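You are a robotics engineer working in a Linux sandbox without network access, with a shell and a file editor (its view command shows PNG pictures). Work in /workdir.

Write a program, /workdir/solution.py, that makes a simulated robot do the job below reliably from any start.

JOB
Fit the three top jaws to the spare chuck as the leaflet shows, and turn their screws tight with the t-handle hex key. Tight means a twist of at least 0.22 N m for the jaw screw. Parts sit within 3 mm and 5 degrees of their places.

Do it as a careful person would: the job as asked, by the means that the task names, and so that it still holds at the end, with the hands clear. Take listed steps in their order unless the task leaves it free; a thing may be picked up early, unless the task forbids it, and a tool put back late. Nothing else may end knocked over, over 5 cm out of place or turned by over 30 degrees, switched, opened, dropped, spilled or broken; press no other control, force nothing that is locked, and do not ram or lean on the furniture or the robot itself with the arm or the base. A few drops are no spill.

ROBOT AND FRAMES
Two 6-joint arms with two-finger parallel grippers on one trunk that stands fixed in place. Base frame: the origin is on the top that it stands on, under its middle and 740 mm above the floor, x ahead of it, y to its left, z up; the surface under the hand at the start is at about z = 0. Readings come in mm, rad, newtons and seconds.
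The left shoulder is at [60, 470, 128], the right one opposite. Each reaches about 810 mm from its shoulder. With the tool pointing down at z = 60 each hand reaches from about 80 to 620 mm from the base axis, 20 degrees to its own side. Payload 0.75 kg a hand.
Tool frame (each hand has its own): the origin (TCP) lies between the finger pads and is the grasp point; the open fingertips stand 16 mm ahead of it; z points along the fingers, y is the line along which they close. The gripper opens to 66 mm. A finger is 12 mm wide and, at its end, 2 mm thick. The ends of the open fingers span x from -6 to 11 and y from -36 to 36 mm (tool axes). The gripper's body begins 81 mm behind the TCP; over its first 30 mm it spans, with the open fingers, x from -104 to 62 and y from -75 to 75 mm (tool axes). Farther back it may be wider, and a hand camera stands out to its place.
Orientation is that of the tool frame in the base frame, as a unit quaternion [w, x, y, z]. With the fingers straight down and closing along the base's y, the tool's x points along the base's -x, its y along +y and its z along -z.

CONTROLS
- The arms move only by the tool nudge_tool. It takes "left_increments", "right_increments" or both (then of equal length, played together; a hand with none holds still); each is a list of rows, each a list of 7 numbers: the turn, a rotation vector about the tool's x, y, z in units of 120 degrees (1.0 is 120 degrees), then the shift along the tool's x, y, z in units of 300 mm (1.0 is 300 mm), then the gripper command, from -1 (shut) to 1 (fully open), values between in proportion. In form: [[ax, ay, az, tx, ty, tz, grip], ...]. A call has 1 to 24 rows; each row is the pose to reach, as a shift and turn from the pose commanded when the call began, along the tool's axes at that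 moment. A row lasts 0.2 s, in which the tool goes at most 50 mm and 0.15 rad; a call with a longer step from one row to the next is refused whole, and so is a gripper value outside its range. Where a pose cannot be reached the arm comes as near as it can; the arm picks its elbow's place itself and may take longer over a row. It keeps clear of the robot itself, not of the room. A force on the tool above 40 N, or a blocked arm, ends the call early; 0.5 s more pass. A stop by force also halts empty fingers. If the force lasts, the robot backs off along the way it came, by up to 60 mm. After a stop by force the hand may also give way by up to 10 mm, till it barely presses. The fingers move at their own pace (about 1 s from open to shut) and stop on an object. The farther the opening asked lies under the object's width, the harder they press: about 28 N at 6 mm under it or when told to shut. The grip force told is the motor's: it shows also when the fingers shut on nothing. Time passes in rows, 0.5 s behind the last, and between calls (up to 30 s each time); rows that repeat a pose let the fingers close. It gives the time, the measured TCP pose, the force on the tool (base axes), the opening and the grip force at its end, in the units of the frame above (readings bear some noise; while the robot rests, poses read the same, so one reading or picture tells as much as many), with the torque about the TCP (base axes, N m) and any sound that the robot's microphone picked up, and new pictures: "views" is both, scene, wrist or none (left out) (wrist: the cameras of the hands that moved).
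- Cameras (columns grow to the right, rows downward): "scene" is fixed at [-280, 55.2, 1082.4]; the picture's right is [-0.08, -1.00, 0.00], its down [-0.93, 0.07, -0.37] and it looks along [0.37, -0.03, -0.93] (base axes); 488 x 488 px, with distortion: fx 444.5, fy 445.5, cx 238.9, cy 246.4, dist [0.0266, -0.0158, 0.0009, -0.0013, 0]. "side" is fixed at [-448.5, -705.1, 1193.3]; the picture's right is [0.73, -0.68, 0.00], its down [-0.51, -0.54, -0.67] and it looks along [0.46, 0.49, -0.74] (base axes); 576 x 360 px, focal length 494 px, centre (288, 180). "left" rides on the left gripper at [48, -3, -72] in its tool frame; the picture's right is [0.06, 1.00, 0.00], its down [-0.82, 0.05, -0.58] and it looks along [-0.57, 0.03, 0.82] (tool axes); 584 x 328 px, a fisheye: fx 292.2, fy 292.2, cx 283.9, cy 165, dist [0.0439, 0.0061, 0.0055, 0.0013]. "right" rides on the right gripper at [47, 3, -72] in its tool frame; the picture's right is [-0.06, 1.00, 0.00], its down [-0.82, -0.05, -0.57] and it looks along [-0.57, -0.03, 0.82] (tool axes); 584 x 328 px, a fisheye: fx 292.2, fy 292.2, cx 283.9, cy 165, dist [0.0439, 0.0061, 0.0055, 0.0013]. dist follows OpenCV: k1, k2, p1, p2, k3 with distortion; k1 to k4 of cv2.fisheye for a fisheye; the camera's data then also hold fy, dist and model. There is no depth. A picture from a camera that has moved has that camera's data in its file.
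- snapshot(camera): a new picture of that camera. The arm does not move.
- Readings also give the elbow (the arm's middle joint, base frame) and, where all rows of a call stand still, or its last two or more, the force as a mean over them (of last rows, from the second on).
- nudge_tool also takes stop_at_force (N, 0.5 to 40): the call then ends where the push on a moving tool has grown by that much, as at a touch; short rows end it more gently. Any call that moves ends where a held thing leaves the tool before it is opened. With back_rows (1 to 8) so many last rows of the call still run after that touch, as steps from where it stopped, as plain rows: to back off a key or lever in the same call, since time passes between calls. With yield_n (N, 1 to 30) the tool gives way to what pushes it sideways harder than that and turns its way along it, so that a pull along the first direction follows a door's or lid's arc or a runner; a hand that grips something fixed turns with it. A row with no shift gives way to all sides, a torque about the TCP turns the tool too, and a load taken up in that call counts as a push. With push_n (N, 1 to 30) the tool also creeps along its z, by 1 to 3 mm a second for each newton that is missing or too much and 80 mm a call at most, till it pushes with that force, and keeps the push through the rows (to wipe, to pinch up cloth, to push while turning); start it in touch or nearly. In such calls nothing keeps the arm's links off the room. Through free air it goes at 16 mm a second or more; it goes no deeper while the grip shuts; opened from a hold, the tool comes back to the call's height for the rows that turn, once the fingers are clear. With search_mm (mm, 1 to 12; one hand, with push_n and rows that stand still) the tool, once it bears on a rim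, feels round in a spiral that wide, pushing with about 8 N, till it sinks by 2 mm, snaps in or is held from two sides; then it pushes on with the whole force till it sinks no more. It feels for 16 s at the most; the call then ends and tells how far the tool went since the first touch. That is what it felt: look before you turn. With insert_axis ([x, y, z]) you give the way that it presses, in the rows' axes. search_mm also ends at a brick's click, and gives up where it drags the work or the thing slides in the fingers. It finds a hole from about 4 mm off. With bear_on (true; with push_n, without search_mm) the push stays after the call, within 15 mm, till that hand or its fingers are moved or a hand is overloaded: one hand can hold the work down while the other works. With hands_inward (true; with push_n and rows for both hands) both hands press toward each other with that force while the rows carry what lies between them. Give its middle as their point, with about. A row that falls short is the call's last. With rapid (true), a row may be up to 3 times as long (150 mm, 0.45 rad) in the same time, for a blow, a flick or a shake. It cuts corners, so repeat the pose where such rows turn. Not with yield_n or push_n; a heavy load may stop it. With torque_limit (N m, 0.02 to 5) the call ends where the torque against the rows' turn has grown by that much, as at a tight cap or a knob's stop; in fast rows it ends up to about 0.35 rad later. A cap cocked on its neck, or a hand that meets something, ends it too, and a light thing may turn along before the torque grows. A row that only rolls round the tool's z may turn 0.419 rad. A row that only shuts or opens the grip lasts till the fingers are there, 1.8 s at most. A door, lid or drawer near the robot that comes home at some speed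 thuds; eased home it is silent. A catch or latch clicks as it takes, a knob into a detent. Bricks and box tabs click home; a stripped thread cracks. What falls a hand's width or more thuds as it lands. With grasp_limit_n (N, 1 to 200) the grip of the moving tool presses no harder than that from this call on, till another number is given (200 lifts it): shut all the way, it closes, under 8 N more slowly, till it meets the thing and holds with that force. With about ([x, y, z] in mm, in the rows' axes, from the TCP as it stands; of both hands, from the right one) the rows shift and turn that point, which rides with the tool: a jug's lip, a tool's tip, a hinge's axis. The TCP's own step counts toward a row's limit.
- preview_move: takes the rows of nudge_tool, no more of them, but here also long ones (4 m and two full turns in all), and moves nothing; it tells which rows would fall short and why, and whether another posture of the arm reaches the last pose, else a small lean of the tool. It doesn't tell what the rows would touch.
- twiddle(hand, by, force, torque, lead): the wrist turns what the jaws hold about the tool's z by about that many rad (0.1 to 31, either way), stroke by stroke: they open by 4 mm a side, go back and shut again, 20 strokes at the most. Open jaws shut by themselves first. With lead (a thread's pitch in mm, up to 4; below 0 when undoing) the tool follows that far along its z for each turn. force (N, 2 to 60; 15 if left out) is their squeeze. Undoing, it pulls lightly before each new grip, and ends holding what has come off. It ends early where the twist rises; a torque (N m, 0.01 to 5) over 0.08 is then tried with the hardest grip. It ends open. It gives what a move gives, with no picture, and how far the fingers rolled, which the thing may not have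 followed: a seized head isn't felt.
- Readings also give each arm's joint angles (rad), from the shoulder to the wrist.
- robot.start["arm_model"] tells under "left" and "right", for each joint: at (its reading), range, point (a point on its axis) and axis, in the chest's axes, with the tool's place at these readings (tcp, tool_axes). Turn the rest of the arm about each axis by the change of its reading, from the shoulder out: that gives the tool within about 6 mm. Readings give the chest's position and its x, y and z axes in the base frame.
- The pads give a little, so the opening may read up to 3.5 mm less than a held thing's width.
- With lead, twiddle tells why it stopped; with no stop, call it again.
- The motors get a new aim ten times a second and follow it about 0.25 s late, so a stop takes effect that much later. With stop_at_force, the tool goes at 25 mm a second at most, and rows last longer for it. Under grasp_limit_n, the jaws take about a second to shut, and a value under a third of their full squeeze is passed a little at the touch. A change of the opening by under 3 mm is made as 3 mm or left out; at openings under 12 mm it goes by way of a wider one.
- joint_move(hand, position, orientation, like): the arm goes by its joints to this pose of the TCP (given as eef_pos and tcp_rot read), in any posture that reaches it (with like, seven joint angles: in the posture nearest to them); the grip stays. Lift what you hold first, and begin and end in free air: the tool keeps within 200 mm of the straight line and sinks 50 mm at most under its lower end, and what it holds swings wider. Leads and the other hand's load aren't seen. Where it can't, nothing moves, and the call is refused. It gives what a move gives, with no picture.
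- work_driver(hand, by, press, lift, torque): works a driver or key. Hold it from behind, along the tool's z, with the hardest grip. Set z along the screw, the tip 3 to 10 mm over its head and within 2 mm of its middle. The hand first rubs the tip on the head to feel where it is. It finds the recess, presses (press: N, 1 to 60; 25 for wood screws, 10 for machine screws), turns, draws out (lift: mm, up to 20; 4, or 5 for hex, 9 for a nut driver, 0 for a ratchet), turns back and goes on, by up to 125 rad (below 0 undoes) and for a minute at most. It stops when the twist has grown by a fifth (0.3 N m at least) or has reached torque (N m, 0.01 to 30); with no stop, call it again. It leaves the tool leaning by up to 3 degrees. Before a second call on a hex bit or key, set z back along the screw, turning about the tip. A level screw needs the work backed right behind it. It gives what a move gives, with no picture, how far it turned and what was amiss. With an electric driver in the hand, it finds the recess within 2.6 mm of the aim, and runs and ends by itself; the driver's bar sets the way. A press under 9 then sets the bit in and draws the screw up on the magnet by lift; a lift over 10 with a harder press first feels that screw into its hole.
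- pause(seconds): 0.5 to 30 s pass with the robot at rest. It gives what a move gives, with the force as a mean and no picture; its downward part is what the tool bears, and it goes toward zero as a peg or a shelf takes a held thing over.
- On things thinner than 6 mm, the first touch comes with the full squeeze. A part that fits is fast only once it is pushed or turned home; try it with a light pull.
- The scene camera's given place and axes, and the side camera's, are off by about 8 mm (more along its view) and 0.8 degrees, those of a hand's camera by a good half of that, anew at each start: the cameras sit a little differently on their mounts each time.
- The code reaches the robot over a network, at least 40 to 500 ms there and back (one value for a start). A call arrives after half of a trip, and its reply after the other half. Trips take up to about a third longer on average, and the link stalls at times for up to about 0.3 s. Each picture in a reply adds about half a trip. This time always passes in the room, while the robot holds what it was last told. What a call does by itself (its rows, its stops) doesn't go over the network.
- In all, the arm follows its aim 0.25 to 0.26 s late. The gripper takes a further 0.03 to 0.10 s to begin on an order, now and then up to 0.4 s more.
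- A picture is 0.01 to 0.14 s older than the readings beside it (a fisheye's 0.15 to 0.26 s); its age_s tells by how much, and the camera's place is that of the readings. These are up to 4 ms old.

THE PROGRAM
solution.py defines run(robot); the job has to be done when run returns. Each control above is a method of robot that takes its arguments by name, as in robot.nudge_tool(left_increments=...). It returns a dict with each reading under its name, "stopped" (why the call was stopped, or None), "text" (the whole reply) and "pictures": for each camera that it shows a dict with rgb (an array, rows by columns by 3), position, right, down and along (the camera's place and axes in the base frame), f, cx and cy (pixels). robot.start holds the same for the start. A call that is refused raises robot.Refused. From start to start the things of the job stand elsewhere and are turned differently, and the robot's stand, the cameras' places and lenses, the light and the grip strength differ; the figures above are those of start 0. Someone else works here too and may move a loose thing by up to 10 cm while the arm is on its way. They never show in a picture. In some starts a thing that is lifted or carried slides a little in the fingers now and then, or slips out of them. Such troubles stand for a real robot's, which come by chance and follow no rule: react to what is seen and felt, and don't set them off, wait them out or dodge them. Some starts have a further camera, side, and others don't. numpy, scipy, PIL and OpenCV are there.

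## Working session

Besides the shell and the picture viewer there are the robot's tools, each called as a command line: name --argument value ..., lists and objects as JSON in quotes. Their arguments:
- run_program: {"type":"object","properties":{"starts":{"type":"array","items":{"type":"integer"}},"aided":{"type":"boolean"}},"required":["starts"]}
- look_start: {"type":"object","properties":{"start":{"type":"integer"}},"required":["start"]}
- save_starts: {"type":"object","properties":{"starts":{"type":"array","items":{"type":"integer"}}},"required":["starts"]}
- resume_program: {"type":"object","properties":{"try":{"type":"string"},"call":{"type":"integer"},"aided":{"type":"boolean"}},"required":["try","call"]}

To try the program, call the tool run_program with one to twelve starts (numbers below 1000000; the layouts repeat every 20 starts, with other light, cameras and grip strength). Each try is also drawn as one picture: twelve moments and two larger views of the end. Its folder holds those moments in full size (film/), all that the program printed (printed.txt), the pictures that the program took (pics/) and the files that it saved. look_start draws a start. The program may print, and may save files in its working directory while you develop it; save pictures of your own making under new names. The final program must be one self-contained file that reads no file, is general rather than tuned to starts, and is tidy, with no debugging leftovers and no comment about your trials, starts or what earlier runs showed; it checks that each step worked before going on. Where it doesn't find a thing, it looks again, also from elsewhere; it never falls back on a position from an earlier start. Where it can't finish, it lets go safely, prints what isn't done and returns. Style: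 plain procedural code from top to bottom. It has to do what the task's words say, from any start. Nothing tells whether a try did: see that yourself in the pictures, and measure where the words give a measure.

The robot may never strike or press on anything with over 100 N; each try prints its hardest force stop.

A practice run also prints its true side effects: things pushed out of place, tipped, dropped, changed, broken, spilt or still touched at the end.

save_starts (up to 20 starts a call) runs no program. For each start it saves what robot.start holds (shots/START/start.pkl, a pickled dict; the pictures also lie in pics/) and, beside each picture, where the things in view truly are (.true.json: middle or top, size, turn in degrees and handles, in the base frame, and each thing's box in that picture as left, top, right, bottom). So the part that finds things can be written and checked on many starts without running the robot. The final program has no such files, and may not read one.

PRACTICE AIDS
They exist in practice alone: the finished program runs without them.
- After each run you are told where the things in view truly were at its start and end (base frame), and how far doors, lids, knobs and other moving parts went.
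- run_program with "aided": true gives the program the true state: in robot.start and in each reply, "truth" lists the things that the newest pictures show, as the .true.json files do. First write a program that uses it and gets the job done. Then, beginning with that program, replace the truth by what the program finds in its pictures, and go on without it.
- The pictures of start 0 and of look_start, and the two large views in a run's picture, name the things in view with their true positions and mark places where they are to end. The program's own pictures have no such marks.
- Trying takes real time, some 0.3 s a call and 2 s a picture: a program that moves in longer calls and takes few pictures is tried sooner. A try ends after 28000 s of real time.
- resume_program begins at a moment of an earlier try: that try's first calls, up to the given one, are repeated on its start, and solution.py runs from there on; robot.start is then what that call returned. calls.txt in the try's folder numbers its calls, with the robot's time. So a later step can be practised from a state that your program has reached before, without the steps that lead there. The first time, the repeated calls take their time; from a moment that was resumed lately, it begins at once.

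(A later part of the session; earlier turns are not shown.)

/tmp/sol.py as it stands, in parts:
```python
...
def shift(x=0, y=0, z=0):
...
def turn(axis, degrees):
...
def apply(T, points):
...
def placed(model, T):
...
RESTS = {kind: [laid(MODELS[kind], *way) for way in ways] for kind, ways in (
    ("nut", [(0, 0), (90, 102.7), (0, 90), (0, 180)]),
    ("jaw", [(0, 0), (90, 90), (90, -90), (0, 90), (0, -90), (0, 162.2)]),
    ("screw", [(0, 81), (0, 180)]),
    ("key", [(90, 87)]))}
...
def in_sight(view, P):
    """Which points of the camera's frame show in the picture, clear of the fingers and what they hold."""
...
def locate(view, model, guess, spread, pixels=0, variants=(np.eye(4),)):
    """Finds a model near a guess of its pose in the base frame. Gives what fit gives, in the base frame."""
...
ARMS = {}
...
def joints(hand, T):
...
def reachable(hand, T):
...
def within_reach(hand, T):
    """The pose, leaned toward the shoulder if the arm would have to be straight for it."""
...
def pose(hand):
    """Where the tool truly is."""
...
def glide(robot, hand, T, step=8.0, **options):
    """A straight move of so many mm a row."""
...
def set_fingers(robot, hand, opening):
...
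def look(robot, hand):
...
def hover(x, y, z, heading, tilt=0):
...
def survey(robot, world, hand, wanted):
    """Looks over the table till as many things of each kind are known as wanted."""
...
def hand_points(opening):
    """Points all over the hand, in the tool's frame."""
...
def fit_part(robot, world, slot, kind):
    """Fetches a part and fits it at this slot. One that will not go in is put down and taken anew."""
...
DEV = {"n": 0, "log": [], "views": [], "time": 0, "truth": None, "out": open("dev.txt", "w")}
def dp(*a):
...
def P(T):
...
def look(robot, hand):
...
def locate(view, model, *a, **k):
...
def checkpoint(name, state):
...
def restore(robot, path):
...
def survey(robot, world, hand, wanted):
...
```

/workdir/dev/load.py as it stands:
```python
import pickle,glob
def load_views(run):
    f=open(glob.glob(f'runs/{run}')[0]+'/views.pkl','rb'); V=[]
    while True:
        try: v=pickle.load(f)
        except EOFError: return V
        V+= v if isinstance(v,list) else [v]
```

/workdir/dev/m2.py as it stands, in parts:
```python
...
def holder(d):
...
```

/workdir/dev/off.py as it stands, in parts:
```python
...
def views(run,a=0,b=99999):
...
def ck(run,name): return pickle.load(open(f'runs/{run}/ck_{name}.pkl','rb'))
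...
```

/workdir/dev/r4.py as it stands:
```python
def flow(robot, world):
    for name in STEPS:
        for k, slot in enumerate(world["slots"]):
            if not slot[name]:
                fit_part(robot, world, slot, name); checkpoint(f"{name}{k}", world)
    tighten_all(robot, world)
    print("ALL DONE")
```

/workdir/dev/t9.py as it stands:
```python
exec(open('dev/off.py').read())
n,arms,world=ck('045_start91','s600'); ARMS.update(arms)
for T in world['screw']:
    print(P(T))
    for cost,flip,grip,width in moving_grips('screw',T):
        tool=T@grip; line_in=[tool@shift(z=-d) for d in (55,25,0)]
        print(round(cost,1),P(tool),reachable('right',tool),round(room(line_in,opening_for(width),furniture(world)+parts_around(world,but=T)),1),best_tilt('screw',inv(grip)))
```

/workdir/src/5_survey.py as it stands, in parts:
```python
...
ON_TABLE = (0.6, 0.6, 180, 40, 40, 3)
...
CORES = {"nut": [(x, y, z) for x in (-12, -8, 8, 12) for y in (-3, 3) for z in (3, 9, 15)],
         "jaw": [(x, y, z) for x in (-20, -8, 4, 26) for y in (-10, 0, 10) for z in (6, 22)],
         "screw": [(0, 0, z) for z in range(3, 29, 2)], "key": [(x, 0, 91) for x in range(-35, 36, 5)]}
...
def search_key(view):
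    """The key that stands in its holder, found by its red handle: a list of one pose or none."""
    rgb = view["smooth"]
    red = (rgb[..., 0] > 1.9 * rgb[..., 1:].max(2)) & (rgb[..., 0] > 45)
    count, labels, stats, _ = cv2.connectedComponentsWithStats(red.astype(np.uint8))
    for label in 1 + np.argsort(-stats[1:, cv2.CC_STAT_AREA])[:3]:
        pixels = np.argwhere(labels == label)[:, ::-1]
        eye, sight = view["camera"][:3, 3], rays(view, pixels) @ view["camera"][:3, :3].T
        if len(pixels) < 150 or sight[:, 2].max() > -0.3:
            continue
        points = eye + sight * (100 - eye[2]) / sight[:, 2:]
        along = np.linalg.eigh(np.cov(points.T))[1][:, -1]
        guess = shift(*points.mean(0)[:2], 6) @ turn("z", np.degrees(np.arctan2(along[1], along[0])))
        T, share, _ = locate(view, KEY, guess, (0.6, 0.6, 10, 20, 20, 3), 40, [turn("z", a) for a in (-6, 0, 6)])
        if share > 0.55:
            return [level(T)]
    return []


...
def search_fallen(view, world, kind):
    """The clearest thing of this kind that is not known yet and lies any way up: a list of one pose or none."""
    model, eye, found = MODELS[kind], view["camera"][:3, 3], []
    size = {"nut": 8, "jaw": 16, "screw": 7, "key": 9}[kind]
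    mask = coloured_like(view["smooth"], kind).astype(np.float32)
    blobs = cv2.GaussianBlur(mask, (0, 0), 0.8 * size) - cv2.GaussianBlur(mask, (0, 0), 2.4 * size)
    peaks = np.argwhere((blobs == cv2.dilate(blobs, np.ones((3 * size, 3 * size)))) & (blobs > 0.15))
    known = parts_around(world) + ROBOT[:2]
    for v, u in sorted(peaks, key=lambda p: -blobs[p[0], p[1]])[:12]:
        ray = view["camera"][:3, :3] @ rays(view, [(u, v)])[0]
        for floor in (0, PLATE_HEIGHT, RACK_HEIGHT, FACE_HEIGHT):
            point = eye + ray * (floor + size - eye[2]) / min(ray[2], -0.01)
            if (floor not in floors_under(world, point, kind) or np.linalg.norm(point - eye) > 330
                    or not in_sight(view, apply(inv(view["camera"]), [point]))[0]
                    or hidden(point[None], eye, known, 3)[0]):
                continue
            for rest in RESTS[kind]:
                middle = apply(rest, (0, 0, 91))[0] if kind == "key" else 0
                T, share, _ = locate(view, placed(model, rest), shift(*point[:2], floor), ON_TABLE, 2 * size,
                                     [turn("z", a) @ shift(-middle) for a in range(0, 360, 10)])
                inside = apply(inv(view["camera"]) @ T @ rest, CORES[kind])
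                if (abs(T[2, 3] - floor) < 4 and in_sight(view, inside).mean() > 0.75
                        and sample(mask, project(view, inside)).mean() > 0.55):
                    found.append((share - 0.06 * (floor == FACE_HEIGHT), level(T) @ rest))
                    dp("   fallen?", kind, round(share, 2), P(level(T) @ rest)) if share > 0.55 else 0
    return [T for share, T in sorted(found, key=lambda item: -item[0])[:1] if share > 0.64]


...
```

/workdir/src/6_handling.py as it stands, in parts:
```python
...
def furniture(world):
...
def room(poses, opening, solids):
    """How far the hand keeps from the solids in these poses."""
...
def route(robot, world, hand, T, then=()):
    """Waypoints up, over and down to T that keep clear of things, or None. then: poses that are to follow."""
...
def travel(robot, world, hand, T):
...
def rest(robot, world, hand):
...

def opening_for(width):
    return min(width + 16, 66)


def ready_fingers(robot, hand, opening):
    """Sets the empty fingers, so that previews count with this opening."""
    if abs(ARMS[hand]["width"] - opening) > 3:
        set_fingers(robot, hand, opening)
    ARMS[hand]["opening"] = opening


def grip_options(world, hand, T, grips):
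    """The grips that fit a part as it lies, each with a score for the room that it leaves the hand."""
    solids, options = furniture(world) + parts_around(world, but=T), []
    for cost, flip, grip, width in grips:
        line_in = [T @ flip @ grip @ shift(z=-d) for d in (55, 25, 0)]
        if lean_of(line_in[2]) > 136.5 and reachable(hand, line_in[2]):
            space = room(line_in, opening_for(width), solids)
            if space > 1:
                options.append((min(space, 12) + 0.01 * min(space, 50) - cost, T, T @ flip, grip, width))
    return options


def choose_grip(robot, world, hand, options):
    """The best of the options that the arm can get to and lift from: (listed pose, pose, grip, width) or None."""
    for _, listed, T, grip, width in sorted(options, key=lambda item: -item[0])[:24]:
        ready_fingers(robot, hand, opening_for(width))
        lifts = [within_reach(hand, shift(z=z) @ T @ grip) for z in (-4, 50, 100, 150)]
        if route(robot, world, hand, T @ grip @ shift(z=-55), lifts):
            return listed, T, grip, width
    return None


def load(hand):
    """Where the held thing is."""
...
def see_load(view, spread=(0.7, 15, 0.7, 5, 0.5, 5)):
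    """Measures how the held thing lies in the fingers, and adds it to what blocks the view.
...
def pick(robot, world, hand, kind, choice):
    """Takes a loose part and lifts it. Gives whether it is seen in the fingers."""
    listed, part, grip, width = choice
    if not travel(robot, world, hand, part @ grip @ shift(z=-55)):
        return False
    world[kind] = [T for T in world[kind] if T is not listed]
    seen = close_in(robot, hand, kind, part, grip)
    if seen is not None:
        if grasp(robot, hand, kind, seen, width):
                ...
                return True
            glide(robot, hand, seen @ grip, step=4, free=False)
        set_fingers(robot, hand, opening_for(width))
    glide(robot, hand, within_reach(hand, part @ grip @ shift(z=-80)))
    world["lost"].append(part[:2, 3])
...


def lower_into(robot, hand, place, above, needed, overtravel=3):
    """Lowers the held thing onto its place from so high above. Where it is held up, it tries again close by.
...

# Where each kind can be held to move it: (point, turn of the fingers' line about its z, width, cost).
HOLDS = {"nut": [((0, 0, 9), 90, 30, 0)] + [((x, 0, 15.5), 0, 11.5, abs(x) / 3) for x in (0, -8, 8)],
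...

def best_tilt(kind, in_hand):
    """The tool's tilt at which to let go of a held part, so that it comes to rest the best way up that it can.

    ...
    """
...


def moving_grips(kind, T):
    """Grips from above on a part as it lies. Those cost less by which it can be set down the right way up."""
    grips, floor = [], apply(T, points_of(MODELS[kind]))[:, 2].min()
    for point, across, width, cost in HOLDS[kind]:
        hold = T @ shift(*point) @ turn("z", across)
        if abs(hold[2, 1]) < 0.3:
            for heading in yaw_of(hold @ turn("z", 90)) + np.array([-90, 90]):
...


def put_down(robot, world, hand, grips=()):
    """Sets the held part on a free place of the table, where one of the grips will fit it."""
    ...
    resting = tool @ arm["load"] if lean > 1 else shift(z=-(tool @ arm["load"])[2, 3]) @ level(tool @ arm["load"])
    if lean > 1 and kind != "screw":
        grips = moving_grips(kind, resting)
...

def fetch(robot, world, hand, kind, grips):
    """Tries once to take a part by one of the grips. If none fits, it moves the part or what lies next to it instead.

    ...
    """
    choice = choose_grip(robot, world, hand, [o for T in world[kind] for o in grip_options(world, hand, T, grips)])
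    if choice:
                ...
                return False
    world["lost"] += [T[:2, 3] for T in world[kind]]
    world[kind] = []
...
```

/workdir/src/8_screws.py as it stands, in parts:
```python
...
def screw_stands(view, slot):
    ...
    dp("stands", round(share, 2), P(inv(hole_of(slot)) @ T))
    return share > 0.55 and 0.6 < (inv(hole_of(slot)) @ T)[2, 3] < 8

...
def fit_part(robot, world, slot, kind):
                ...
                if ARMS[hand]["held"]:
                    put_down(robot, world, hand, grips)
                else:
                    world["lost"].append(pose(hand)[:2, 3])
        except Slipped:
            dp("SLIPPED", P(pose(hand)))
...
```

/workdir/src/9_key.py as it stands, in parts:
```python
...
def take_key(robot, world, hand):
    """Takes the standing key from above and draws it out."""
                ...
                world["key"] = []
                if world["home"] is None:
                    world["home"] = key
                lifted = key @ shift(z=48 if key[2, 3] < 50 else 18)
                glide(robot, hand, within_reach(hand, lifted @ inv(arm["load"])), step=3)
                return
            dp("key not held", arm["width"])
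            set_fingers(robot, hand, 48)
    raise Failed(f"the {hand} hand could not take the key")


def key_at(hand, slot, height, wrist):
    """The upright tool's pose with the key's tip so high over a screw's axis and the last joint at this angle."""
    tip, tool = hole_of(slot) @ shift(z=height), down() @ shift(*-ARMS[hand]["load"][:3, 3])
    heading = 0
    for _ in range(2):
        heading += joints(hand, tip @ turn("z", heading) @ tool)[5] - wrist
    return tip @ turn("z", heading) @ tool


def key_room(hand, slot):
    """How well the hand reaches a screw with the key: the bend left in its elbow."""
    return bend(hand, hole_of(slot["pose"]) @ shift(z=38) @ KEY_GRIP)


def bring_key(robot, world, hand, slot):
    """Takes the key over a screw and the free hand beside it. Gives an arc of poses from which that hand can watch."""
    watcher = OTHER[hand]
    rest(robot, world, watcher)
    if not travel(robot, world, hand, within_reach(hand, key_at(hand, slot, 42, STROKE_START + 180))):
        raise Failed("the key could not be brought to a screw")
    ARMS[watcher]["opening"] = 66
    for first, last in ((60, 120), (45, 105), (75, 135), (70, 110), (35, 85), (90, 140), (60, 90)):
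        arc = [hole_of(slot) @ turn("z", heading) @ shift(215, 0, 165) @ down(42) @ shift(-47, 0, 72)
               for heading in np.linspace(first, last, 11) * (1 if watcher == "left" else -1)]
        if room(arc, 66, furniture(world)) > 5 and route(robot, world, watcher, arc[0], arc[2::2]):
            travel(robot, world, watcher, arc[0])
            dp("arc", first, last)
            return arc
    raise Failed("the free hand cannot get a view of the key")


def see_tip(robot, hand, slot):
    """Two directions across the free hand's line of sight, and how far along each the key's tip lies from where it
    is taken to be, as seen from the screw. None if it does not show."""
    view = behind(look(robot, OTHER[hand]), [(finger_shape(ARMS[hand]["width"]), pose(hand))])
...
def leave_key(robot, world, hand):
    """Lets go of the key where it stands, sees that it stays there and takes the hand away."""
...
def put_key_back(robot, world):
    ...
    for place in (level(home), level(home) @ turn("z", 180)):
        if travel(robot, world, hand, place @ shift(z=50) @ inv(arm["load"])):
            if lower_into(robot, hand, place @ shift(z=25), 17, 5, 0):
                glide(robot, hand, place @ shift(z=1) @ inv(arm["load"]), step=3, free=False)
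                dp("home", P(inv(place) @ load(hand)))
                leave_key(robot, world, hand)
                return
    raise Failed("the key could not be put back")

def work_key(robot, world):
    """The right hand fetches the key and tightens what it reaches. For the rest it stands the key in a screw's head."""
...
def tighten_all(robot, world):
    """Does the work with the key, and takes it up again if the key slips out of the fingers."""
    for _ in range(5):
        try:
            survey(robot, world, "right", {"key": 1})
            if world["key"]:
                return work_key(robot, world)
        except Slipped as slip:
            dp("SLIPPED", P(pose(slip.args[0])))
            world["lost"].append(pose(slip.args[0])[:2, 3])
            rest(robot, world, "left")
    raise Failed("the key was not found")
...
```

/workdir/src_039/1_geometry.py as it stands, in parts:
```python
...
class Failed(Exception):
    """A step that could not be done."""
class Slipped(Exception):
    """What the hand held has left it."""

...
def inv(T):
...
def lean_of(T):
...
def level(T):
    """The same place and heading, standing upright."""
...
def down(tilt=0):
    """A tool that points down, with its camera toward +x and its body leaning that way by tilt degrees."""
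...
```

```bash
cd /workdir && python3 - <<'E'
def sub(p,a,b):
    s=open(p).read(); assert s.count(a)==1,(p,a,s.count(a)); open(p,'w').write(s.replace(a,b))
p='src/6_handling.py'
sub(p,'''def opening_for(width):
    return min(width + 16, 66)''','''def opening_for(width, spare=16):
    return min(width + spare, 66)''')
sub(p,'''def grip_options(world, hand, T, grips):''','''def grip_options(world, hand, T, grips, spare=16):''')
sub(p,'''            space = room(line_in, opening_for(width), solids)
            if space > 1:
                options.append((min(space, 12) + 0.01 * min(space, 50) - cost, T, T @ flip, grip, width))''',
'''            space = room(line_in, opening_for(width, spare), solids)
            if space > 1:
                options.append((min(space, 12) + 0.01 * min(space, 50) - cost, T, T @ flip, grip, width))''')
sub(p,'''def choose_grip(robot, world, hand, options):''','''def choose_grip(robot, world, hand, options, spare):''')
sub(p,'''        ready_fingers(robot, hand, opening_for(width))
        lifts''','''        ready_fingers(robot, hand, opening_for(width, spare))
        lifts''')
sub(p,'''    listed, part, grip, width = choice
    if not''','''    listed, part, grip, width = choice
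    opening = ARMS[hand]["opening"]
    if not''')
sub(p,'''        set_fingers(robot, hand, opening_for(width))
    glide(robot, hand, within_reach(hand, part''','''        set_fingers(robot, hand, opening)
    glide(robot, hand, within_reach(hand, part''')
s=open(p).read()
a=s.index('# Where each kind can be held'); b=s.index('def best_tilt')
s=s[:a]+'''# Where each kind can be held to move it: (a pose whose y is the fingers' line, the width there, a cost).
HOLDS = {"nut": [(shift(z=9) @ turn("z", 90), 30, 0)] + [(shift(x, 0, 15.5), 11.5, abs(x) / 3) for x in (0, -8, 8)],
         "jaw": [(shift(-2, 0, 19), 29.8, 0), (shift(-2, 0, 18) @ turn("z", 90), 63, 8)],
         "screw": [(shift(z=25), 15.6, 0), (shift(z=15) @ turn("x", 90), 30, 2), (shift(z=11), 9.6, 4)]}


'''+s[b:]
s=s.replace('''    for point, across, width, cost in HOLDS[kind]:
        hold = T @ shift(*point) @ turn("z", across)
''','''    for place, width, cost in HOLDS[kind]:
        hold = T @ place
''')
a=s.index('    choice = choose_grip(robot, world, hand, [o for T in world[kind]'); b=s.index('    world["lost"] += [T[:2, 3] for T in world[kind]]')
s=s[:a]+'''    for spare in (16, 7):
        options = [option for T in world[kind] for option in grip_options(world, hand, T, grips, spare)]
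        choice = choose_grip(robot, world, hand, options, spare)
        if choice:
            return pick(robot, world, hand, kind, choice)
        for other, T in [item for wanted in world[kind] for item in hindrances(world, hand, kind, wanted)]:
            choice = choose_grip(robot, world, hand, grip_options(world, hand, T, moving_grips(other, T), spare), spare)
            if choice:
                if pick(robot, world, hand, other, choice):
                    put_down(robot, world, hand, grips if other == kind else ())
                return False
'''+s[b:]
s=s.replace('''def fetch(robot''','''def hindrances(world, hand, kind, wanted):
    """What might be moved so that a part can be taken: the part itself, then those that are in the hand's way."""
    grips, found = moving_grips(kind, wanted), [(kind, wanted)]
    count = len(grip_options(world, hand, wanted, grips))
    for other, T in [(other, T) for other in HOLDS for T in world[other]]:
        without = {**world, other: [X for X in world[other] if X is not T]}
        if len(grip_options(without, hand, wanted, grips)) > count:
            found.append((other, T))
    return found


def fetch(robot''')
open(p,'w').write(s)
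E
python3 dev/t9.py | awk '{print $1,$2,$3,$4,$5,$6,$7,$8}' | awk '$8>-1 || NF<8'
cat > dev/r7.py <<'E'
def main(robot):
    world = restore(robot, "/workdir/runs/045_start91/ck_s600.pkl")
    for slot in world["slots"][1:]:
        fit_part(robot, world, slot, "screw"); checkpoint(f"s{DEV['n']}", world)
    rest(robot, world, "right")
    print("DONE")
E
./build.sh dev/r4.py dev/r7.py; head -3 runs/045_start91/calls.txt; wc -l runs/045_start91/calls.txt
```

```text
(289.2,-212.2,2.8 yaw -42.6 lean 81.0)   
3.6 (298.2,-224.3,16.2 yaw -132.6 lean 148.0) False 9.2
3.9 (297.5,-225.2,15.8 yaw -132.6 lean 142.0) False 6.5
2.6 (296.4,-226.3,15.1 yaw 47.4 lean 168.0) False 1.5
(127.2,-172.9,3.0 yaw 163.1 lean 81.0)   
2.0 (112.0,-171.9,16.2 yaw 73.1 lean 180.0) False 6.0
2.6 (111.4,-174.0,15.2 yaw 73.1 lean 168.0) True 7.4
3.2 (110.8,-175.9,13.7 yaw 73.1 lean 155.0) False 3.7
3.6 (110.5,-176.9,12.7 yaw 73.1 lean 148.0) False 3.6
2.6 (113.3,-167.6,16.6 yaw -106.9 lean 168.0) True 3.3
3.2 (112.6,-170.0,16.6 yaw -106.9 lean 155.0) False 6.3
3.6 (112.2,-171.3,16.3 yaw -106.9 lean 148.0) False 2.1
3.9 (111.9,-172.4,16.0 yaw -106.9 lean 142.0) False 2.0
4.6 (117.8,-170.1,16.0 yaw 163.1 lean 168.0) True 0.5
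4.0 (113.5,-168.8,15.5 yaw -16.9 lean 180.0) True 0.7
4.6 (111.5,-168.2,14.6 yaw -16.9 lean 168.0) True 0.6
1 2.3 s nudge_tool
2 3.7 s nudge_tool
3 6.9 s nudge_tool
975 runs/045_start91/calls.txt
```

resume_program --try "045_start91" --call 600

```text
start 91: the program ran to its end; ended at 958 s after 319 calls; force stops 0; side effects: none; picture: runs/046_start91/film.png
truly, at the start (base frame, mm): t-nut middle [32.0, 86.0, 9.0], turned 23.0 degrees; top jaw middle [239.0, 88.0, 20.0], turned 7.0 degrees; t-nut middle [135.0, 244.0, 9.0], turned -15.0 degrees; top jaw middle [176.0, 154.0, 20.0], turned 26.0 degrees; t-nut middle [-5.0, 285.0, 9.0], turned -33.0 degrees; top jaw middle [139.0, 325.0, 20.0], turned -29.0 degrees; jaw screw middle [50.0, -245.0, 21.0], turned -90.0 degrees; jaw screw middle [50.0, -290.0, 21.0], turned -90.0 degrees; jaw screw middle [50.0, -335.0, 21.0], turned -90.0 degrees; leaflet middle [451.0, 41.0, 133.0], turned -102.0 degrees; t-handle hex key middle [180.0, -300.0, 57.0], turned -90.0 degrees
truly, at the end (base frame, mm): top jaw middle [187.0, -96.0, 98.0], turned -61.0 degrees; top jaw middle [107.0, -51.0, 98.0], turned 180.0 degrees; top jaw middle [187.0, -4.0, 98.0], turned 60.0 degrees; jaw screw middle [195.0, -110.0, 95.0], turned 58.0 degrees; jaw screw middle [305.0, -222.0, 7.0], turned 35.0 degrees; jaw screw middle [91.0, -50.0, 95.0], turned -119.0 degrees; t-handle hex key middle [180.0, -300.0, 57.0], turned -90.0 degrees; leaflet middle [451.0, 41.0, 133.0], turned -102.0 degrees
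tion.py", line 1550, in fit_part
    raise Failed(f"a {kind} could not be fitted")
<run_path>.Failed: a screw could not be fitted

calls 919 time 956 cpu 64
```

```bash
cd /workdir; grep -v "fallen\|jawed" $(ls -d runs/046*)/dev.txt | cut -c1-170 | head -70
```

```text
[610 704s] choose_grip None
[610 704s] choose_grip None
[612 710s] choose_grip ('(127.2,-172.9,3.0 yaw 163.1 lean 81.0)', 12, -107, 30)
[624 724s]   close (-0.0,0.0,0.1 yaw -0.1 lean 0.6)
[632 733s]   slid [ 0.5 -0.1  2.2] 2
[632 733s] pick [(30.2, '(-13.5,-1.1,16.6 yaw 78.0 lean 96.4)')]
[638 747s] put down (300.0,-309.8,5.6 yaw -89.5 lean 83.5) 12 81.0
[647 761s] survey {'screw': [(289, -212, 3, 81), (305, -308, 3, 81)], 'key': [(173, -303, 6, 0)]}
[658 763s] choose_grip ('(305.0,-308.5,3.3 yaw 92.1 lean 81.0)', 41, 92, 15.6)
[670 784s]   close (0.3,-0.1,0.7 yaw 0.0 lean 0.1)
[677 792s]   slid [-0.1 -0.2 -0.1] 2
[677 792s] pick [(15.3, '(4.0,-0.2,38.4 yaw -0.0 lean 142.0)')]
[678 792s] heading 255
[685 806s] screw (4.2,-0.0,38.3 yaw -0.2 lean 141.4) (-0.5,-0.2,46.3 yaw -0.0 lean 0.6)
[690 811s] screw (4.2,0.0,38.3 yaw -0.3 lean 141.5) (0.5,0.6,30.5 yaw 0.1 lean 0.5)
[694 817s] lower (0.1,-0.3,15.1 yaw -0.3 lean 0.1) (-1.0,-0.2,0.1 yaw -0.1 lean 0.4)
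[698 821s] stands 0.81 (0.4,-0.2,0.9 yaw -0.0 lean 0.6)
[698 821s] checkpoint s698
[708 822s] choose_grip None
[708 822s] choose_grip None
[708 822s] choose_grip None
[708 822s] choose_grip None
[714 832s] survey {'screw': [(289, -211, 3, 81)], 'key': [(173, -303, 6, 0)]}
[724 835s] choose_grip None
[724 835s] choose_grip None
[724 835s] choose_grip None
[724 835s] choose_grip None
[729 842s] survey {'screw': [(289, -211, 3, 81)], 'key': [(173, -303, 6, 0)]}
[739 844s] choose_grip None
[739 844s] choose_grip None
[739 844s] choose_grip None
[739 844s] choose_grip None
[744 852s] survey {'screw': [(289, -211, 3, 81)], 'key': [(173, -303, 6, 0)]}
[754 854s] choose_grip None
[754 854s] choose_grip None
[754 854s] choose_grip None
[754 854s] choose_grip None
[759 861s] survey {'screw': [(289, -211, 3, 81)], 'key': [(173, -303, 6, 0)]}
[769 863s] choose_grip None
[769 863s] choose_grip None
[769 863s] choose_grip None
[769 863s] choose_grip None
[774 870s] survey {'screw': [(289, -211, 3, 81)], 'key': [(173, -303, 6, 0)]}
[784 873s] choose_grip None
[784 873s] choose_grip None
[784 873s] choose_grip None
[784 873s] choose_grip None
[789 880s] survey {'screw': [(288, -212, 3, 81)], 'key': [(173, -303, 6, 0)]}
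[799 882s] choose_grip None
[799 882s] choose_grip None
[799 882s] choose_grip None
[799 882s] choose_grip None
[804 890s] survey {'screw': [(289, -211, 3, 81)], 'key': [(173, -303, 6, 0)]}
[814 892s] choose_grip None
[814 892s] choose_grip None
[814 892s] choose_grip None
[814 892s] choose_grip None
[819 899s] survey {'screw': [(288, -212, 3, 81)], 'key': [(173, -303, 6, 0)]}
[829 901s] choose_grip None
[829 901s] choose_grip None
[829 901s] choose_grip None
[829 901s] choose_grip None
[834 908s] survey {'screw': [(289, -211, 3, 81)], 'key': [(173, -303, 6, 0)]}
[844 910s] choose_grip None
[844 910s] choose_grip None
[844 910s] choose_grip None
[844 910s] choose_grip None
[849 917s] survey {'screw': [(289, -211, 3, 81)], 'key': [(173, -303, 6, 0)]}
[859 920s] choose_grip None
[859 920s] choose_grip None
```

```bash
cd /workdir && sed -i 's/0.6 < (inv(hole_of(slot)) @ T)\[2, 3\] < 8/0 < (inv(hole_of(slot)) @ T)[2, 3] < 8/' src/8_screws.py && grep -n "dp(\|checkpoint\|DEV\|traceback" src/*.py | grep -v "^src/[^:]*:[0-9]*: *\(dp\|checkpoint\)(.*)$"; awk 'length>120{print FILENAME": "FNR": "length}' src/*.py; grep -h "pick False\|SLIPPED" runs/04[34]*/dev.txt runs/039*/dev.txt | awk '{print $3,$4}' | sort | uniq -c | sort -rn | head -30
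```

```text
src/5_survey.py:222:                    dp("   fallen?", kind, round(share, 2), P(level(T) @ rest)) if share > 0.55 else 0
src/5_survey.py: 3: 122
src/5_survey.py: 185: 140
src/5_survey.py: 250: 123
src/6_handling.py: 22: 130
src/6_handling.py: 28: 127
src/6_handling.py: 33: 124
src/6_handling.py: 97: 121
src/6_handling.py: 279: 121
src/7_fitting.py: 41: 124
src/7_fitting.py: 154: 130
src/8_screws.py: 82: 126
src/9_key.py: 14: 121
src/9_key.py: 151: 141
src/9_key.py: 161: 121
src/9_key.py: 173: 124
     14 pick False
      1 SLIPPED (90.1,200.7,90.5
      1 SLIPPED (80.7,330.6,116.4
      1 SLIPPED (216.0,395.3,89.3
      1 SLIPPED (173.1,285.6,162.4
```

```bash
cd /workdir && python3 - <<'E'
import glob,re,collections
C=collections.Counter(); n=0
for d in sorted(glob.glob('runs/0[234]*')):
    try: L=open(d+'/dev.txt').read().split('\n')
    except: continue
    if not any('checkpoint cal' in l for l in L): continue
    n+=1; st='start'; ev=[]
    for i,l in enumerate(L):
        m=re.search(r'checkpoint (\w+)',l)
        if m: st=re.sub(r'tight\d+','tight',m.group(1))
        if 'SLIPPED' in l: C[st,'slip']+=1; ev.append(st+':slip')
        if 'pick False' in l:
            k='pickfalse-'+('slid' if 'slid' in L[i-1] else 'close' if 'close' in L[i-1] else 'unseen')
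            C[st,k]+=1; ev.append(st+':'+k[10:])
    if ev: print(d[5:],' '.join(ev))
print(n,sorted(C.items()))
E
```

```text
025_start1 nut0:unseen
025_start11 screw1:unseen screw1:unseen screw1:unseen screw1:unseen screw1:unseen screw1:unseen
025_start2 cal:unseen
025_start3 nut0:unseen nut1:unseen nut2:unseen nut2:unseen nut2:unseen
031_start40 nut1:unseen nut1:unseen nut1:unseen
031_start49 nut0:unseen
031_start53 nut1:unseen nut1:unseen nut1:unseen nut1:unseen nut1:unseen nut1:unseen
031_start55 jaw1:unseen jaw1:unseen jaw1:unseen jaw1:unseen
031_start56 nut0:unseen
036_start14 nut1:slip nut1:slip
036_start53 nut1:slip
036_start55 nut0:unseen
036_start62 nut1:slip nut1:slip
036_start64 nut1:slip
036_start68 cal:slip nut1:slip
036_start72 nut1:unseen
039_start53 nut0:unseen nut1:slip
039_start81 nut2:slid nut2:unseen nut2:slip
039_start84 cal:unseen
039_start85 cal:unseen nut0:slip
039_start88 cal:unseen
039_start89 jaw1:close jaw1:slip
042_start87 cal:unseen
043_start86 cal:unseen
043_start90 nut0:unseen jaw0:slid
043_start93 nut1:unseen
043_start94 jaw1:unseen
043_start96 nut0:unseen
044_start91 nut1:slid
75 [(('cal', 'pickfalse-unseen'), 6), (('cal', 'slip'), 1), (('jaw0', 'pickfalse-slid'), 1), (('jaw1', 'pickfalse-close'), 1), (('jaw1', 'pickfalse-unseen'), 5), (('jaw1', 'slip'), 1), (('nut0', 'pickfalse-unseen'), 8), (('nut0', 'slip'), 1), (('nut1', 'pickfalse-slid'), 1), (('nut1', 'pickfalse-unseen'), 12), (('nut1', 'slip'), 8), (('nut2', 'pickfalse-slid'), 1), (('nut2', 'pickfalse-unseen'), 4), (('nut2', 'slip'), 1), (('screw1', 'pickfalse-unseen'), 6)]
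```

```bash
cd /workdir && cp -r src src_046 && python3 - <<'E'
import glob
def sub(p,a,b,n=1):
    s=open(p).read(); assert s.count(a)==n,(p,a,s.count(a)); open(p,'w').write(s.replace(a,b))
for f in glob.glob('src/*.py'):
    s=open(f).read().replace('Slipped','Lost'); open(f,'w').write(s)
sub('src/1_geometry.py','"""What the hand held has left it."""','"""What a hand held, or was about to take, is gone. The argument names the hand."""')
p='src/9_key.py'
sub(p,'''            set_fingers(robot, hand, 48)
    raise Failed(f"the {hand} hand could not take the key")
''','''            set_fingers(robot, hand, 48)
    if key[2, 3] > 50:
        raise Failed(f"the {hand} hand could not take the key over")
    world["key"] = []
    raise Lost(hand)


def stand_key(robot, world):
    """Takes up the key by its shaft where it has fallen, and stands it in its holder."""
    hand, arm = "right", ARMS["right"]
    grips = [(0, turn("z", flip), shift(z=48) @ turn("z", 90) @ down(tilt) @ shift(-3.4, 0, -12.5), 8)
             for flip in (0, 180) for tilt in (45, -45)]
    choice = choose_grip(robot, world, hand, grip_options(world, hand, world["key"][0], grips), 16)
    if choice is None or world["home"] is None:
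        raise Failed("the key has fallen where it cannot be taken up")
    if not pick(robot, world, hand, "key", choice):
        return
    for heading in range(0, 360, 30):
        place = level(world["home"]) @ turn("z", heading)
        poses = [place @ shift(z=z) @ inv(arm["load"]) for z in (50, 0)]
        if room(poses, 24, furniture(world)) > 1 and route(robot, world, hand, poses[0], poses[1:]):
            travel(robot, world, hand, poses[0])
            if see_load(look(robot, hand)) > 0.5 and lower_key(robot, hand, place):
                set_fingers(robot, hand, 24)
                glide(robot, hand, pose(hand) @ shift(z=-55))
                world["key"] = [place]
                return
    put_down(robot, world, hand)


def lower_key(robot, hand, place):
    """Lowers the held key into its holder. Gives whether it went in."""
    if not lower_into(robot, hand, place @ shift(z=25), 17, 5, 0):
        return False
    glide(robot, hand, place @ shift(z=1) @ inv(ARMS[hand]["load"]), step=3, free=False)
    dp("home", P(inv(place) @ load(hand)))
    return True
''')
sub(p,'''        if travel(robot, world, hand, place @ shift(z=50) @ inv(arm["load"])):
            if lower_into(robot, hand, place @ shift(z=25), 17, 5, 0):
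                glide(robot, hand, place @ shift(z=1) @ inv(arm["load"]), step=3, free=False)
                dp("home", P(inv(place) @ load(hand)))
                leave_key(robot, world, hand)
                return
''','''        if travel(robot, world, hand, place @ shift(z=50) @ inv(arm["load"])) and lower_key(robot, hand, place):
            leave_key(robot, world, hand)
            return
''')
sub(p,'''    for _ in range(5):
        try:
            survey(robot, world, "right", {"key": 1})
            if world["key"]:
                return work_key(robot, world)
        except Lost as slip:
            dp("SLIPPED", P(pose(slip.args[0])))
            world["lost"].append(pose(slip.args[0])[:2, 3])
''','''    for _ in range(8):
        try:
            survey(robot, world, "right", {"key": 1})
            if world["key"] and lean_of(world["key"][0]) > 20:
                stand_key(robot, world)
            elif world["key"]:
                work_key(robot, world)
                return
        except Lost as loss:
            dp("SLIPPED", P(pose(loss.args[0])))
            world["lost"].append(pose(loss.args[0])[:2, 3])
''')
sub('src/6_handling.py','if lean > 1 and kind != "screw":','if lean > 1 and kind in ("nut", "jaw"):')
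E
grep -n "Slipped" dev/*.py | head
cat > dev/r7.py <<'E'
def main(robot):
    world = restore(robot, "/workdir/runs/044_start91/ck_screw2.pkl")
    rest(robot, world, "left")
    take_key(robot, world, "right")
    travel(robot, world, "right", hover(215, -235, 100, 270, 25))
    glide(robot, "right", hover(215, -235, 62, 270, 25))
    set_fingers(robot, "right", 60)
    world["lost"].append(pose("right")[:2, 3]); dp("dropped", P(pose("right")))
    checkpoint("spilt", world)
    for slot in world["slots"]: slot["tight"] = True
    tighten_all(robot, world)
    print("DONE")
E
./build.sh dev/r4.py dev/r7.py
```

```text
(no output)
```

resume_program --try "044_start91" --call 597

```text
start 91: the program ran to its end; ended at 804 s after 85 calls; force stops 0; side effects: none; picture: runs/047_start91/film.png
truly, at the start (base frame, mm): t-nut middle [32.0, 86.0, 9.0], turned 23.0 degrees; top jaw middle [239.0, 88.0, 20.0], turned 7.0 degrees; t-nut middle [135.0, 244.0, 9.0], turned -15.0 degrees; top jaw middle [176.0, 154.0, 20.0], turned 26.0 degrees; t-nut middle [-5.0, 285.0, 9.0], turned -33.0 degrees; top jaw middle [139.0, 325.0, 20.0], turned -29.0 degrees; jaw screw middle [50.0, -245.0, 21.0], turned -90.0 degrees; jaw screw middle [50.0, -290.0, 21.0], turned -90.0 degrees; jaw screw middle [50.0, -335.0, 21.0], turned -90.0 degrees; leaflet middle [451.0, 41.0, 133.0], turned -102.0 degrees; t-handle hex key middle [180.0, -300.0, 57.0], turned -90.0 degrees
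truly, at the end (base frame, mm): top jaw middle [187.0, -96.0, 98.0], turned -60.0 degrees; top jaw middle [107.0, -50.0, 98.0], turned 180.0 degrees; top jaw middle [187.0, -4.0, 98.0], turned 60.0 degrees; jaw screw middle [195.0, -109.0, 95.0], turned -43.0 degrees; jaw screw middle [91.0, -50.0, 95.0], turned -30.0 degrees; jaw screw middle [195.0, 10.0, 95.0], turned 29.0 degrees; t-handle hex key middle [277.0, -243.0, 9.0], turned -172.0 degrees; leaflet middle [451.0, 41.0, 133.0], turned -102.0 degrees
 raise Failed("the key has fallen where it cannot be taken up")
<run_path>.Failed: the key has fallen where it cannot be taken up

calls 682 time 804 cpu 4
```

```bash
cd /workdir; grep -v "jawed\| tip \|miss" $(ls -d runs/047*)/dev.txt | cut -c1-170 | head -70
```

```text
[603 703s] key 0.92 (173.6,-302.1,7.3 yaw 89.7 lean 0.9)
[606 706s] key 0.92 (173.7,-301.5,7.4 yaw 89.8 lean 0.6)
[609 712s] key held 9.2 (-0.1,-0.2,53.4 yaw -179.8 lean 179.9)
[616 726s] dropped (215.8,-235.1,62.0 yaw -89.9 lean 154.9)
[616 726s] checkpoint spilt
[622 732s] survey {'key': [(239, -284, 6, 0)]}
[627 739s] key 0.2 (237.5,-285.4,5.6 yaw -171.9 lean 5.5)
[633 744s] key 0.2 (237.5,-285.3,5.6 yaw -172.2 lean 5.3)
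[639 750s] key 0.18 (237.4,-285.3,5.5 yaw -174.2 lean 5.4)
[639 750s] SLIPPED (216.7,-287.6,139.4 yaw -171.3 lean 179.8)
[650 763s]    fallen? key 0.59 (273.6,-192.6,2.6 yaw 7.5 lean 87.0)
[666 782s]    fallen? key 0.59 (274.7,-192.1,4.5 yaw 7.9 lean 87.0)
[671 788s]    fallen? key 0.58 (271.8,-189.2,3.4 yaw 9.1 lean 87.0)
[671 788s]    fallen? key 0.56 (254.3,-191.9,3.2 yaw 9.0 lean 87.0)
[682 804s]    fallen? key 0.72 (265.3,-195.0,4.8 yaw 6.9 lean 87.0)
[682 804s]    fallen? key 0.63 (267.0,-194.6,3.5 yaw 8.1 lean 87.0)
[682 804s] survey {'key': [(265, -195, 5, 87)]}
[682 804s] choose_grip None
[682 804s] Traceback (most recent call last):
  File "solution.py", line 1993, in run
    main(Spy(robot))
    ~~~~^^^^^^^^^^^^
  File "solution.py", line 2029, in main
    tighten_all(robot, world)
    ~~~~~~~~~~~^^^^^^^^^^^^^^
  File "solution.py", line 1883, in tighten_all
    stand_key(robot, world)
    ~~~~~~~~~^^^^^^^^^^^^^^
  File "solution.py", line 1611, in stand_key
    raise Failed("the key has fallen where it cannot be taken up")
<run_path>.Failed: the key has fallen where it cannot be taken up
```

```bash
cd /workdir && cat > dev/t9.py <<'E'
exec(open('dev/off.py').read())
n,arms,world=ck('047_start91','spilt'); ARMS.update(arms)
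grips = [(0, turn("z", flip), shift(z=48) @ turn("z", 90) @ down(tilt) @ shift(-3.4, 0, -12.5), 8) for flip in (0, 180) for tilt in (45, -45)]
tot=0;ok=0
for x,y in ((277,-243),(120,-220),(220,-330),(240,-200),(120,-380),(300,-300)):
  out=[]
  for yaw in range(-82,278,45):
    T=shift(x,y)@turn('z',yaw)@RESTS['key'][0]; s=''
    for _,flip,grip,w in grips:
        tool=T@flip@grip
        if lean_of(tool)>136.5:
            s+='%s%.0f '%('R' if reachable('right',tool) else '-',room([tool@shift(z=-d) for d in (55,25,0)],24,furniture(world)))
            if yaw==-82 and x==277: print(P(T),P(tool),joints('right',tool),apply(tool,hand_points(24))[:,2].min())
    out.append(s)
  print(x,y,out)
E
python3 dev/t9.py; python3 dev/show.py 047_start91 v/a.png 3 1 620-682
```

```text
(269.9,-192.6,4.3 yaw 8.0 lean 87.0) (278.1,-250.9,13.9 yaw 98.0 lean 138.0) [ 20.12   7.04 141.58  67.79  44.96  46.1 ] 2.5962140893220216
(269.9,-192.6,4.3 yaw 8.0 lean 87.0) (277.4,-245.9,18.4 yaw -82.0 lean 138.0) [  21.24    6.24  141.21   67.43   44.86 -132.05] 2.5962140893220162
277 -243 ['R18 R18 ', 'R8 R6 ', 'R-54 R-48 ', 'R-73 --45 ', 'R-29 R-25 ', 'R-18 R15 ', 'R-0 R13 ', 'R0 -10 ']
120 -220 ['R-16 R-8 ', 'R5 R-1 ', 'R-10 R3 ', 'R-30 R-9 ', 'R-32 --17 ', 'R-6 R-5 ', 'R3 R1 ', 'R-9 R-5 ']
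220 -330 ['R8 R8 ', 'R14 R14 ', 'R17 R17 ', 'R-30 --12 ', 'R-10 R-8 ', 'R-11 R-7 ', 'R-29 R-26 ', '--69 --38 ']
240 -200 ['R12 R17 ', 'R-14 R-16 ', 'R-65 R-54 ', 'R-35 --32 ', 'R-32 R-13 ', 'R-32 R-14 ', 'R0 R-0 ', '--12 --1 ']
120 -380 ['R-84 --85 ', 'R-47 R-50 ', 'R-9 R-10 ', 'R-9 --11 ', 'R-9 --10 ', 'R-38 R-42 ', 'R-82 R-80 ', '--84 --86 ']
300 -300 ['R37 R38 ', 'R57 R56 ', 'R-6 R-4 ', 'R-78 --54 ', 'R-23 R-24 ', 'R12 R17 ', 'R-16 R6 ', 'R0 R13 ']
```

View /workdir/v/a.png

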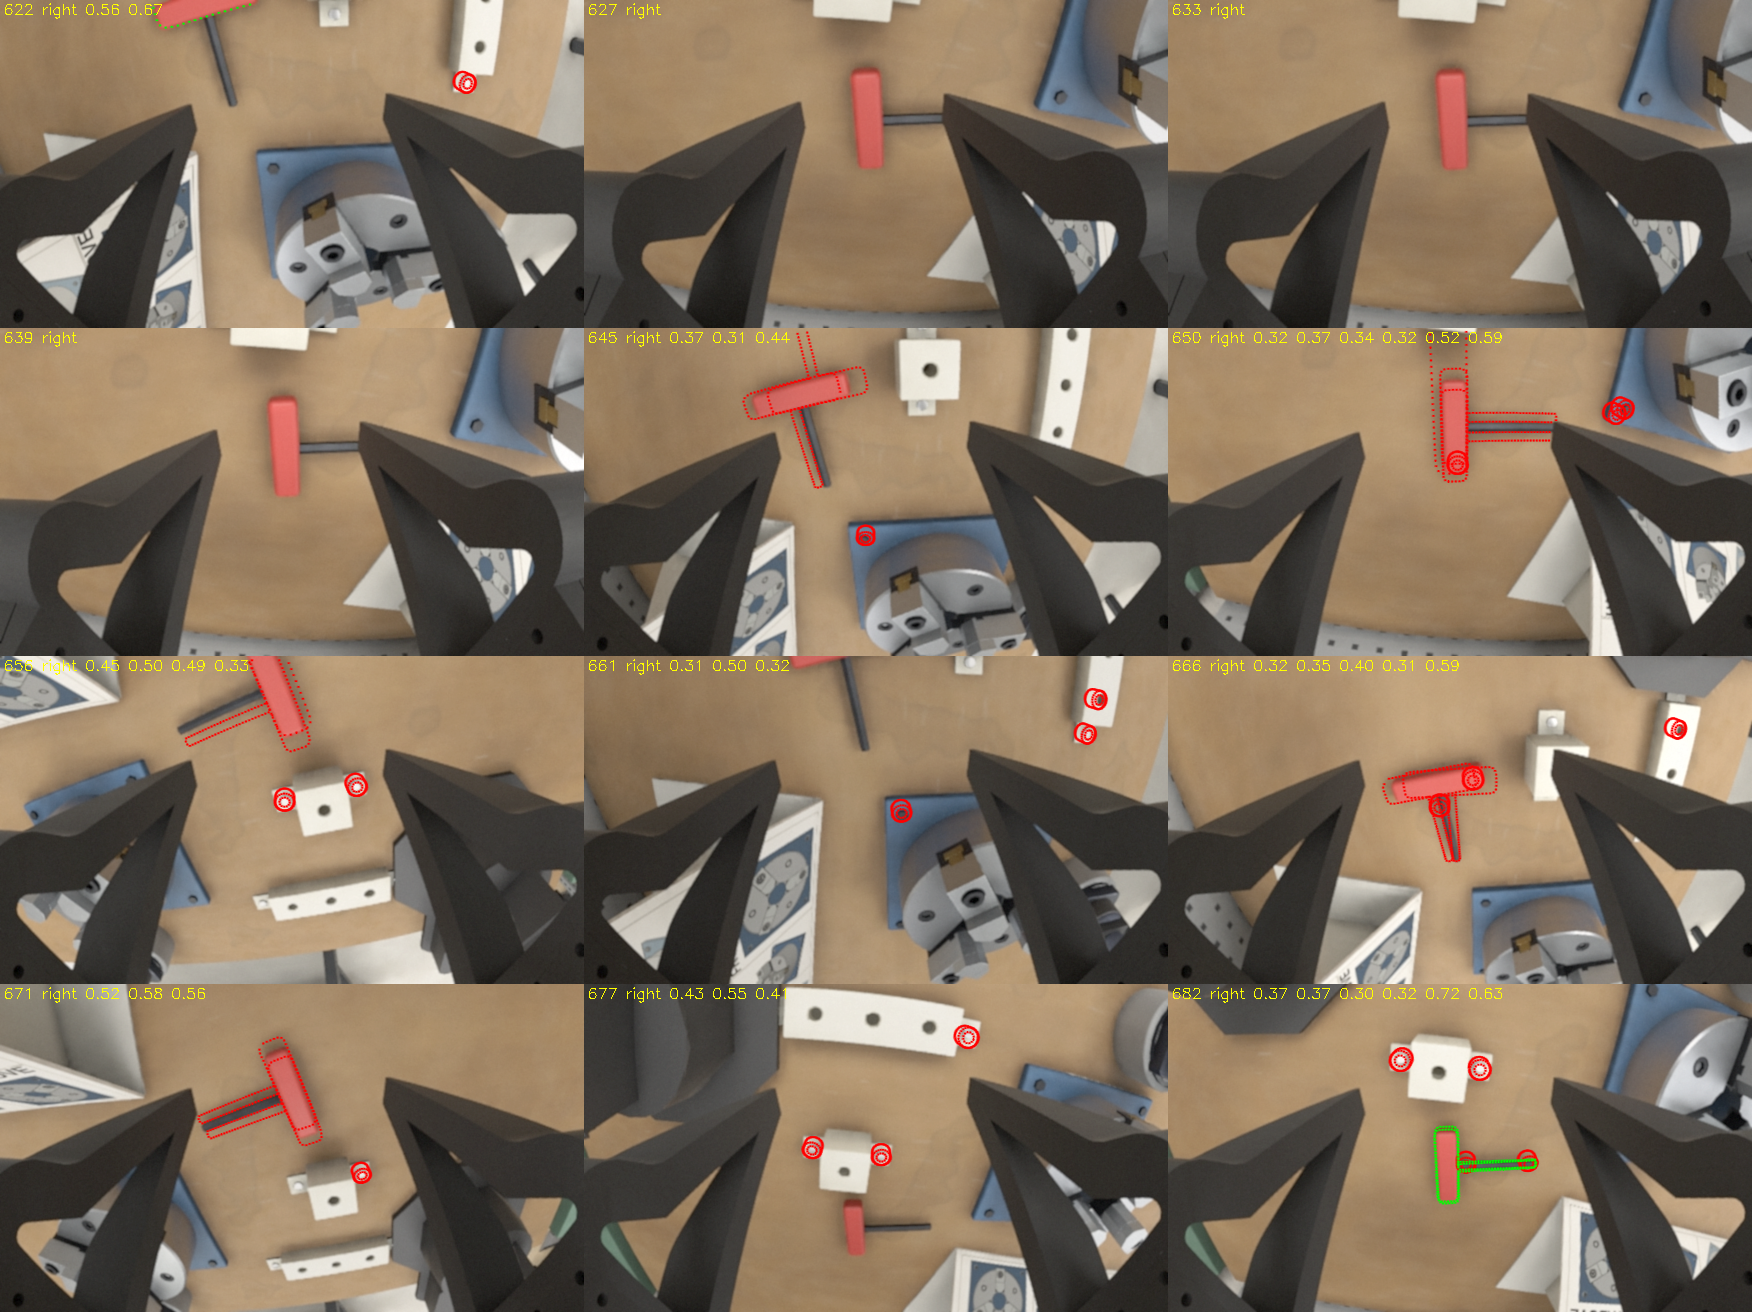

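```bash
cd /workdir && python3 - <<'E'
def sub(p,a,b,n=1):
    s=open(p).read(); assert s.count(a)==n,(p,a,s.count(a)); open(p,'w').write(s.replace(a,b))
p='src/9_key.py'
sub(p,'''    choice = choose_grip(robot, world, hand, grip_options(world, hand, world["key"][0], grips), 16)
    if choice is None or world["home"] is None:
        raise Failed("the key has fallen where it cannot be taken up")
    if not pick(robot, world, hand, "key", choice):
        return
''','''    if world["home"] is None:
        raise Failed("the key does not stand in its holder")
    if not fetch(robot, world, hand, "key", grips):
        return
''')
sub(p,'''    put_down(robot, world, hand)


def lower_key''','''    put_down(robot, world, hand, grips)


def lower_key''')
sub('src/6_handling.py','''(shift(z=11), 9.6, 4)]}''','''(shift(z=11), 9.6, 4)],
         "key": [(shift(x, 0, 91) @ turn("x", 90), 21.8, 0) for x in (-17, 17)]}''')
p='src/5_survey.py'
sub(p,'''        if share > 0.55:
            return [level(T)]''','''        if share > 0.6 and in_sight(view, apply(inv(view["camera"]) @ T, CORES["key"])).all():
            return [level(T)]''')
sub(p,'''                middle = apply(rest, (0, 0, 91))[0] if kind == "key" else 0
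                T, share, _ = locate(view, placed(model, rest), shift(*point[:2], floor), ON_TABLE, 2 * size,''','''                middle, pixels = (apply(rest, (0, 0, 91))[0], 50) if kind == "key" else (0, 2 * size)
                T, share, _ = locate(view, placed(model, rest), shift(*point[:2], floor), ON_TABLE, pixels,''')
E
python3 dev/t1.py 047_start91 047_start91 spilt 620 682 key
cat > dev/t10.py <<'E'
exec(open('dev/off.py').read())
for run in sorted(glob.glob('runs/043_*')):
    run=run[5:]; n0=ck(run,'jaw2')[0]
    V=[v for v in views(run,n0,n0+22) if v['hand']=='right' and v['width']>60]
    print(run,[[P(T) for T in search_key(v)] for v in V])
E
python3 dev/t10.py
```

```text
view 622 (214.8,-235.4,175.2 yaw -90.0 lean 175.1) {'key': 0}
  key [] 0.1
view 645 (217.2,-288.0,174.8 yaw -89.9 lean 174.8) {'key': 0}
   fallen? key 0.67 (266.5,-193.7,4.0 yaw 7.5 lean 87.0)
  key ['(266.5,-193.7,4.0 yaw 7.5 lean 87.0)'] 0.2
view 650 (237.4,-287.7,175.1 yaw -169.8 lean 174.8) {'key': 0}
   fallen? key 0.77 (264.0,-193.8,2.9 yaw 8.4 lean 87.0)
   fallen? key 0.82 (265.6,-193.7,1.8 yaw 7.7 lean 87.0)
  key ['(265.6,-193.7,1.8 yaw 7.7 lean 87.0)'] 0.2
view 656 (257.1,-287.5,175.0 yaw -10.1 lean 175.1) {'key': 0}
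   fallen? key 0.91 (264.4,-191.4,2.6 yaw 8.2 lean 87.0)
  key ['(264.4,-191.4,2.6 yaw 8.2 lean 87.0)'] 0.1
view 661 (257.0,-227.7,174.8 yaw -89.9 lean 175.1) {'key': 0}
  key [] 0.0
view 666 (257.8,-347.5,175.7 yaw -90.0 lean 175.1) {'key': 0}
   fallen? key 0.9 (266.6,-193.5,5.4 yaw 7.9 lean 87.0)
   fallen? key 0.89 (266.6,-193.5,5.4 yaw 7.9 lean 87.0)
  key ['(266.6,-193.5,5.4 yaw 7.9 lean 87.0)'] 0.2
view 671 (326.3,-287.3,174.3 yaw -9.8 lean 175.1) {'key': 0}
   fallen? key 0.88 (263.7,-190.5,3.3 yaw 8.4 lean 87.0)
   fallen? key 0.82 (263.3,-190.6,3.9 yaw 8.7 lean 87.0)
  key ['(263.7,-190.5,3.3 yaw 8.4 lean 87.0)'] 0.2
view 677 (59.8,-291.3,175.8 yaw -170.2 lean 175.0) {'key': 0}
  key [] 0.0
view 682 (150.7,-291.0,175.6 yaw -170.0 lean 175.0) {'key': 0}
   fallen? key 0.77 (265.3,-195.0,5.2 yaw 6.8 lean 87.0)
   fallen? key 0.63 (267.0,-194.6,3.5 yaw 8.1 lean 87.0)
  key ['(265.3,-195.0,5.2 yaw 6.8 lean 87.0)'] 0.2
043_start102 [['(178.6,-148.7,7.8 yaw 89.6 lean 0.0)']]
043_start86 [['(183.4,-249.7,8.6 yaw 90.2 lean 0.0)']]
043_start90 [['(174.5,-248.6,7.8 yaw 90.3 lean 0.0)']]
043_start91 [['(173.6,-302.9,6.5 yaw 89.8 lean 0.0)']]
043_start92 [['(172.5,-251.4,7.2 yaw 90.1 lean 0.0)']]
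043_start93 [['(178.7,-251.1,7.5 yaw 89.5 lean 0.0)']]
043_start94 [['(174.4,-200.5,8.0 yaw 89.5 lean 0.0)']]
043_start95 [['(170.9,-255.9,7.7 yaw 88.5 lean 0.0)']]
043_start96 [['(184.0,-253.6,7.6 yaw 89.8 lean 0.0)']]
043_start97 [['(179.6,-247.6,7.1 yaw 90.6 lean 0.0)']]
043_start98 [['(173.5,-252.8,6.6 yaw 90.0 lean 0.0)']]
043_start99 [['(180.5,-249.5,7.5 yaw 89.7 lean 0.0)']]
```

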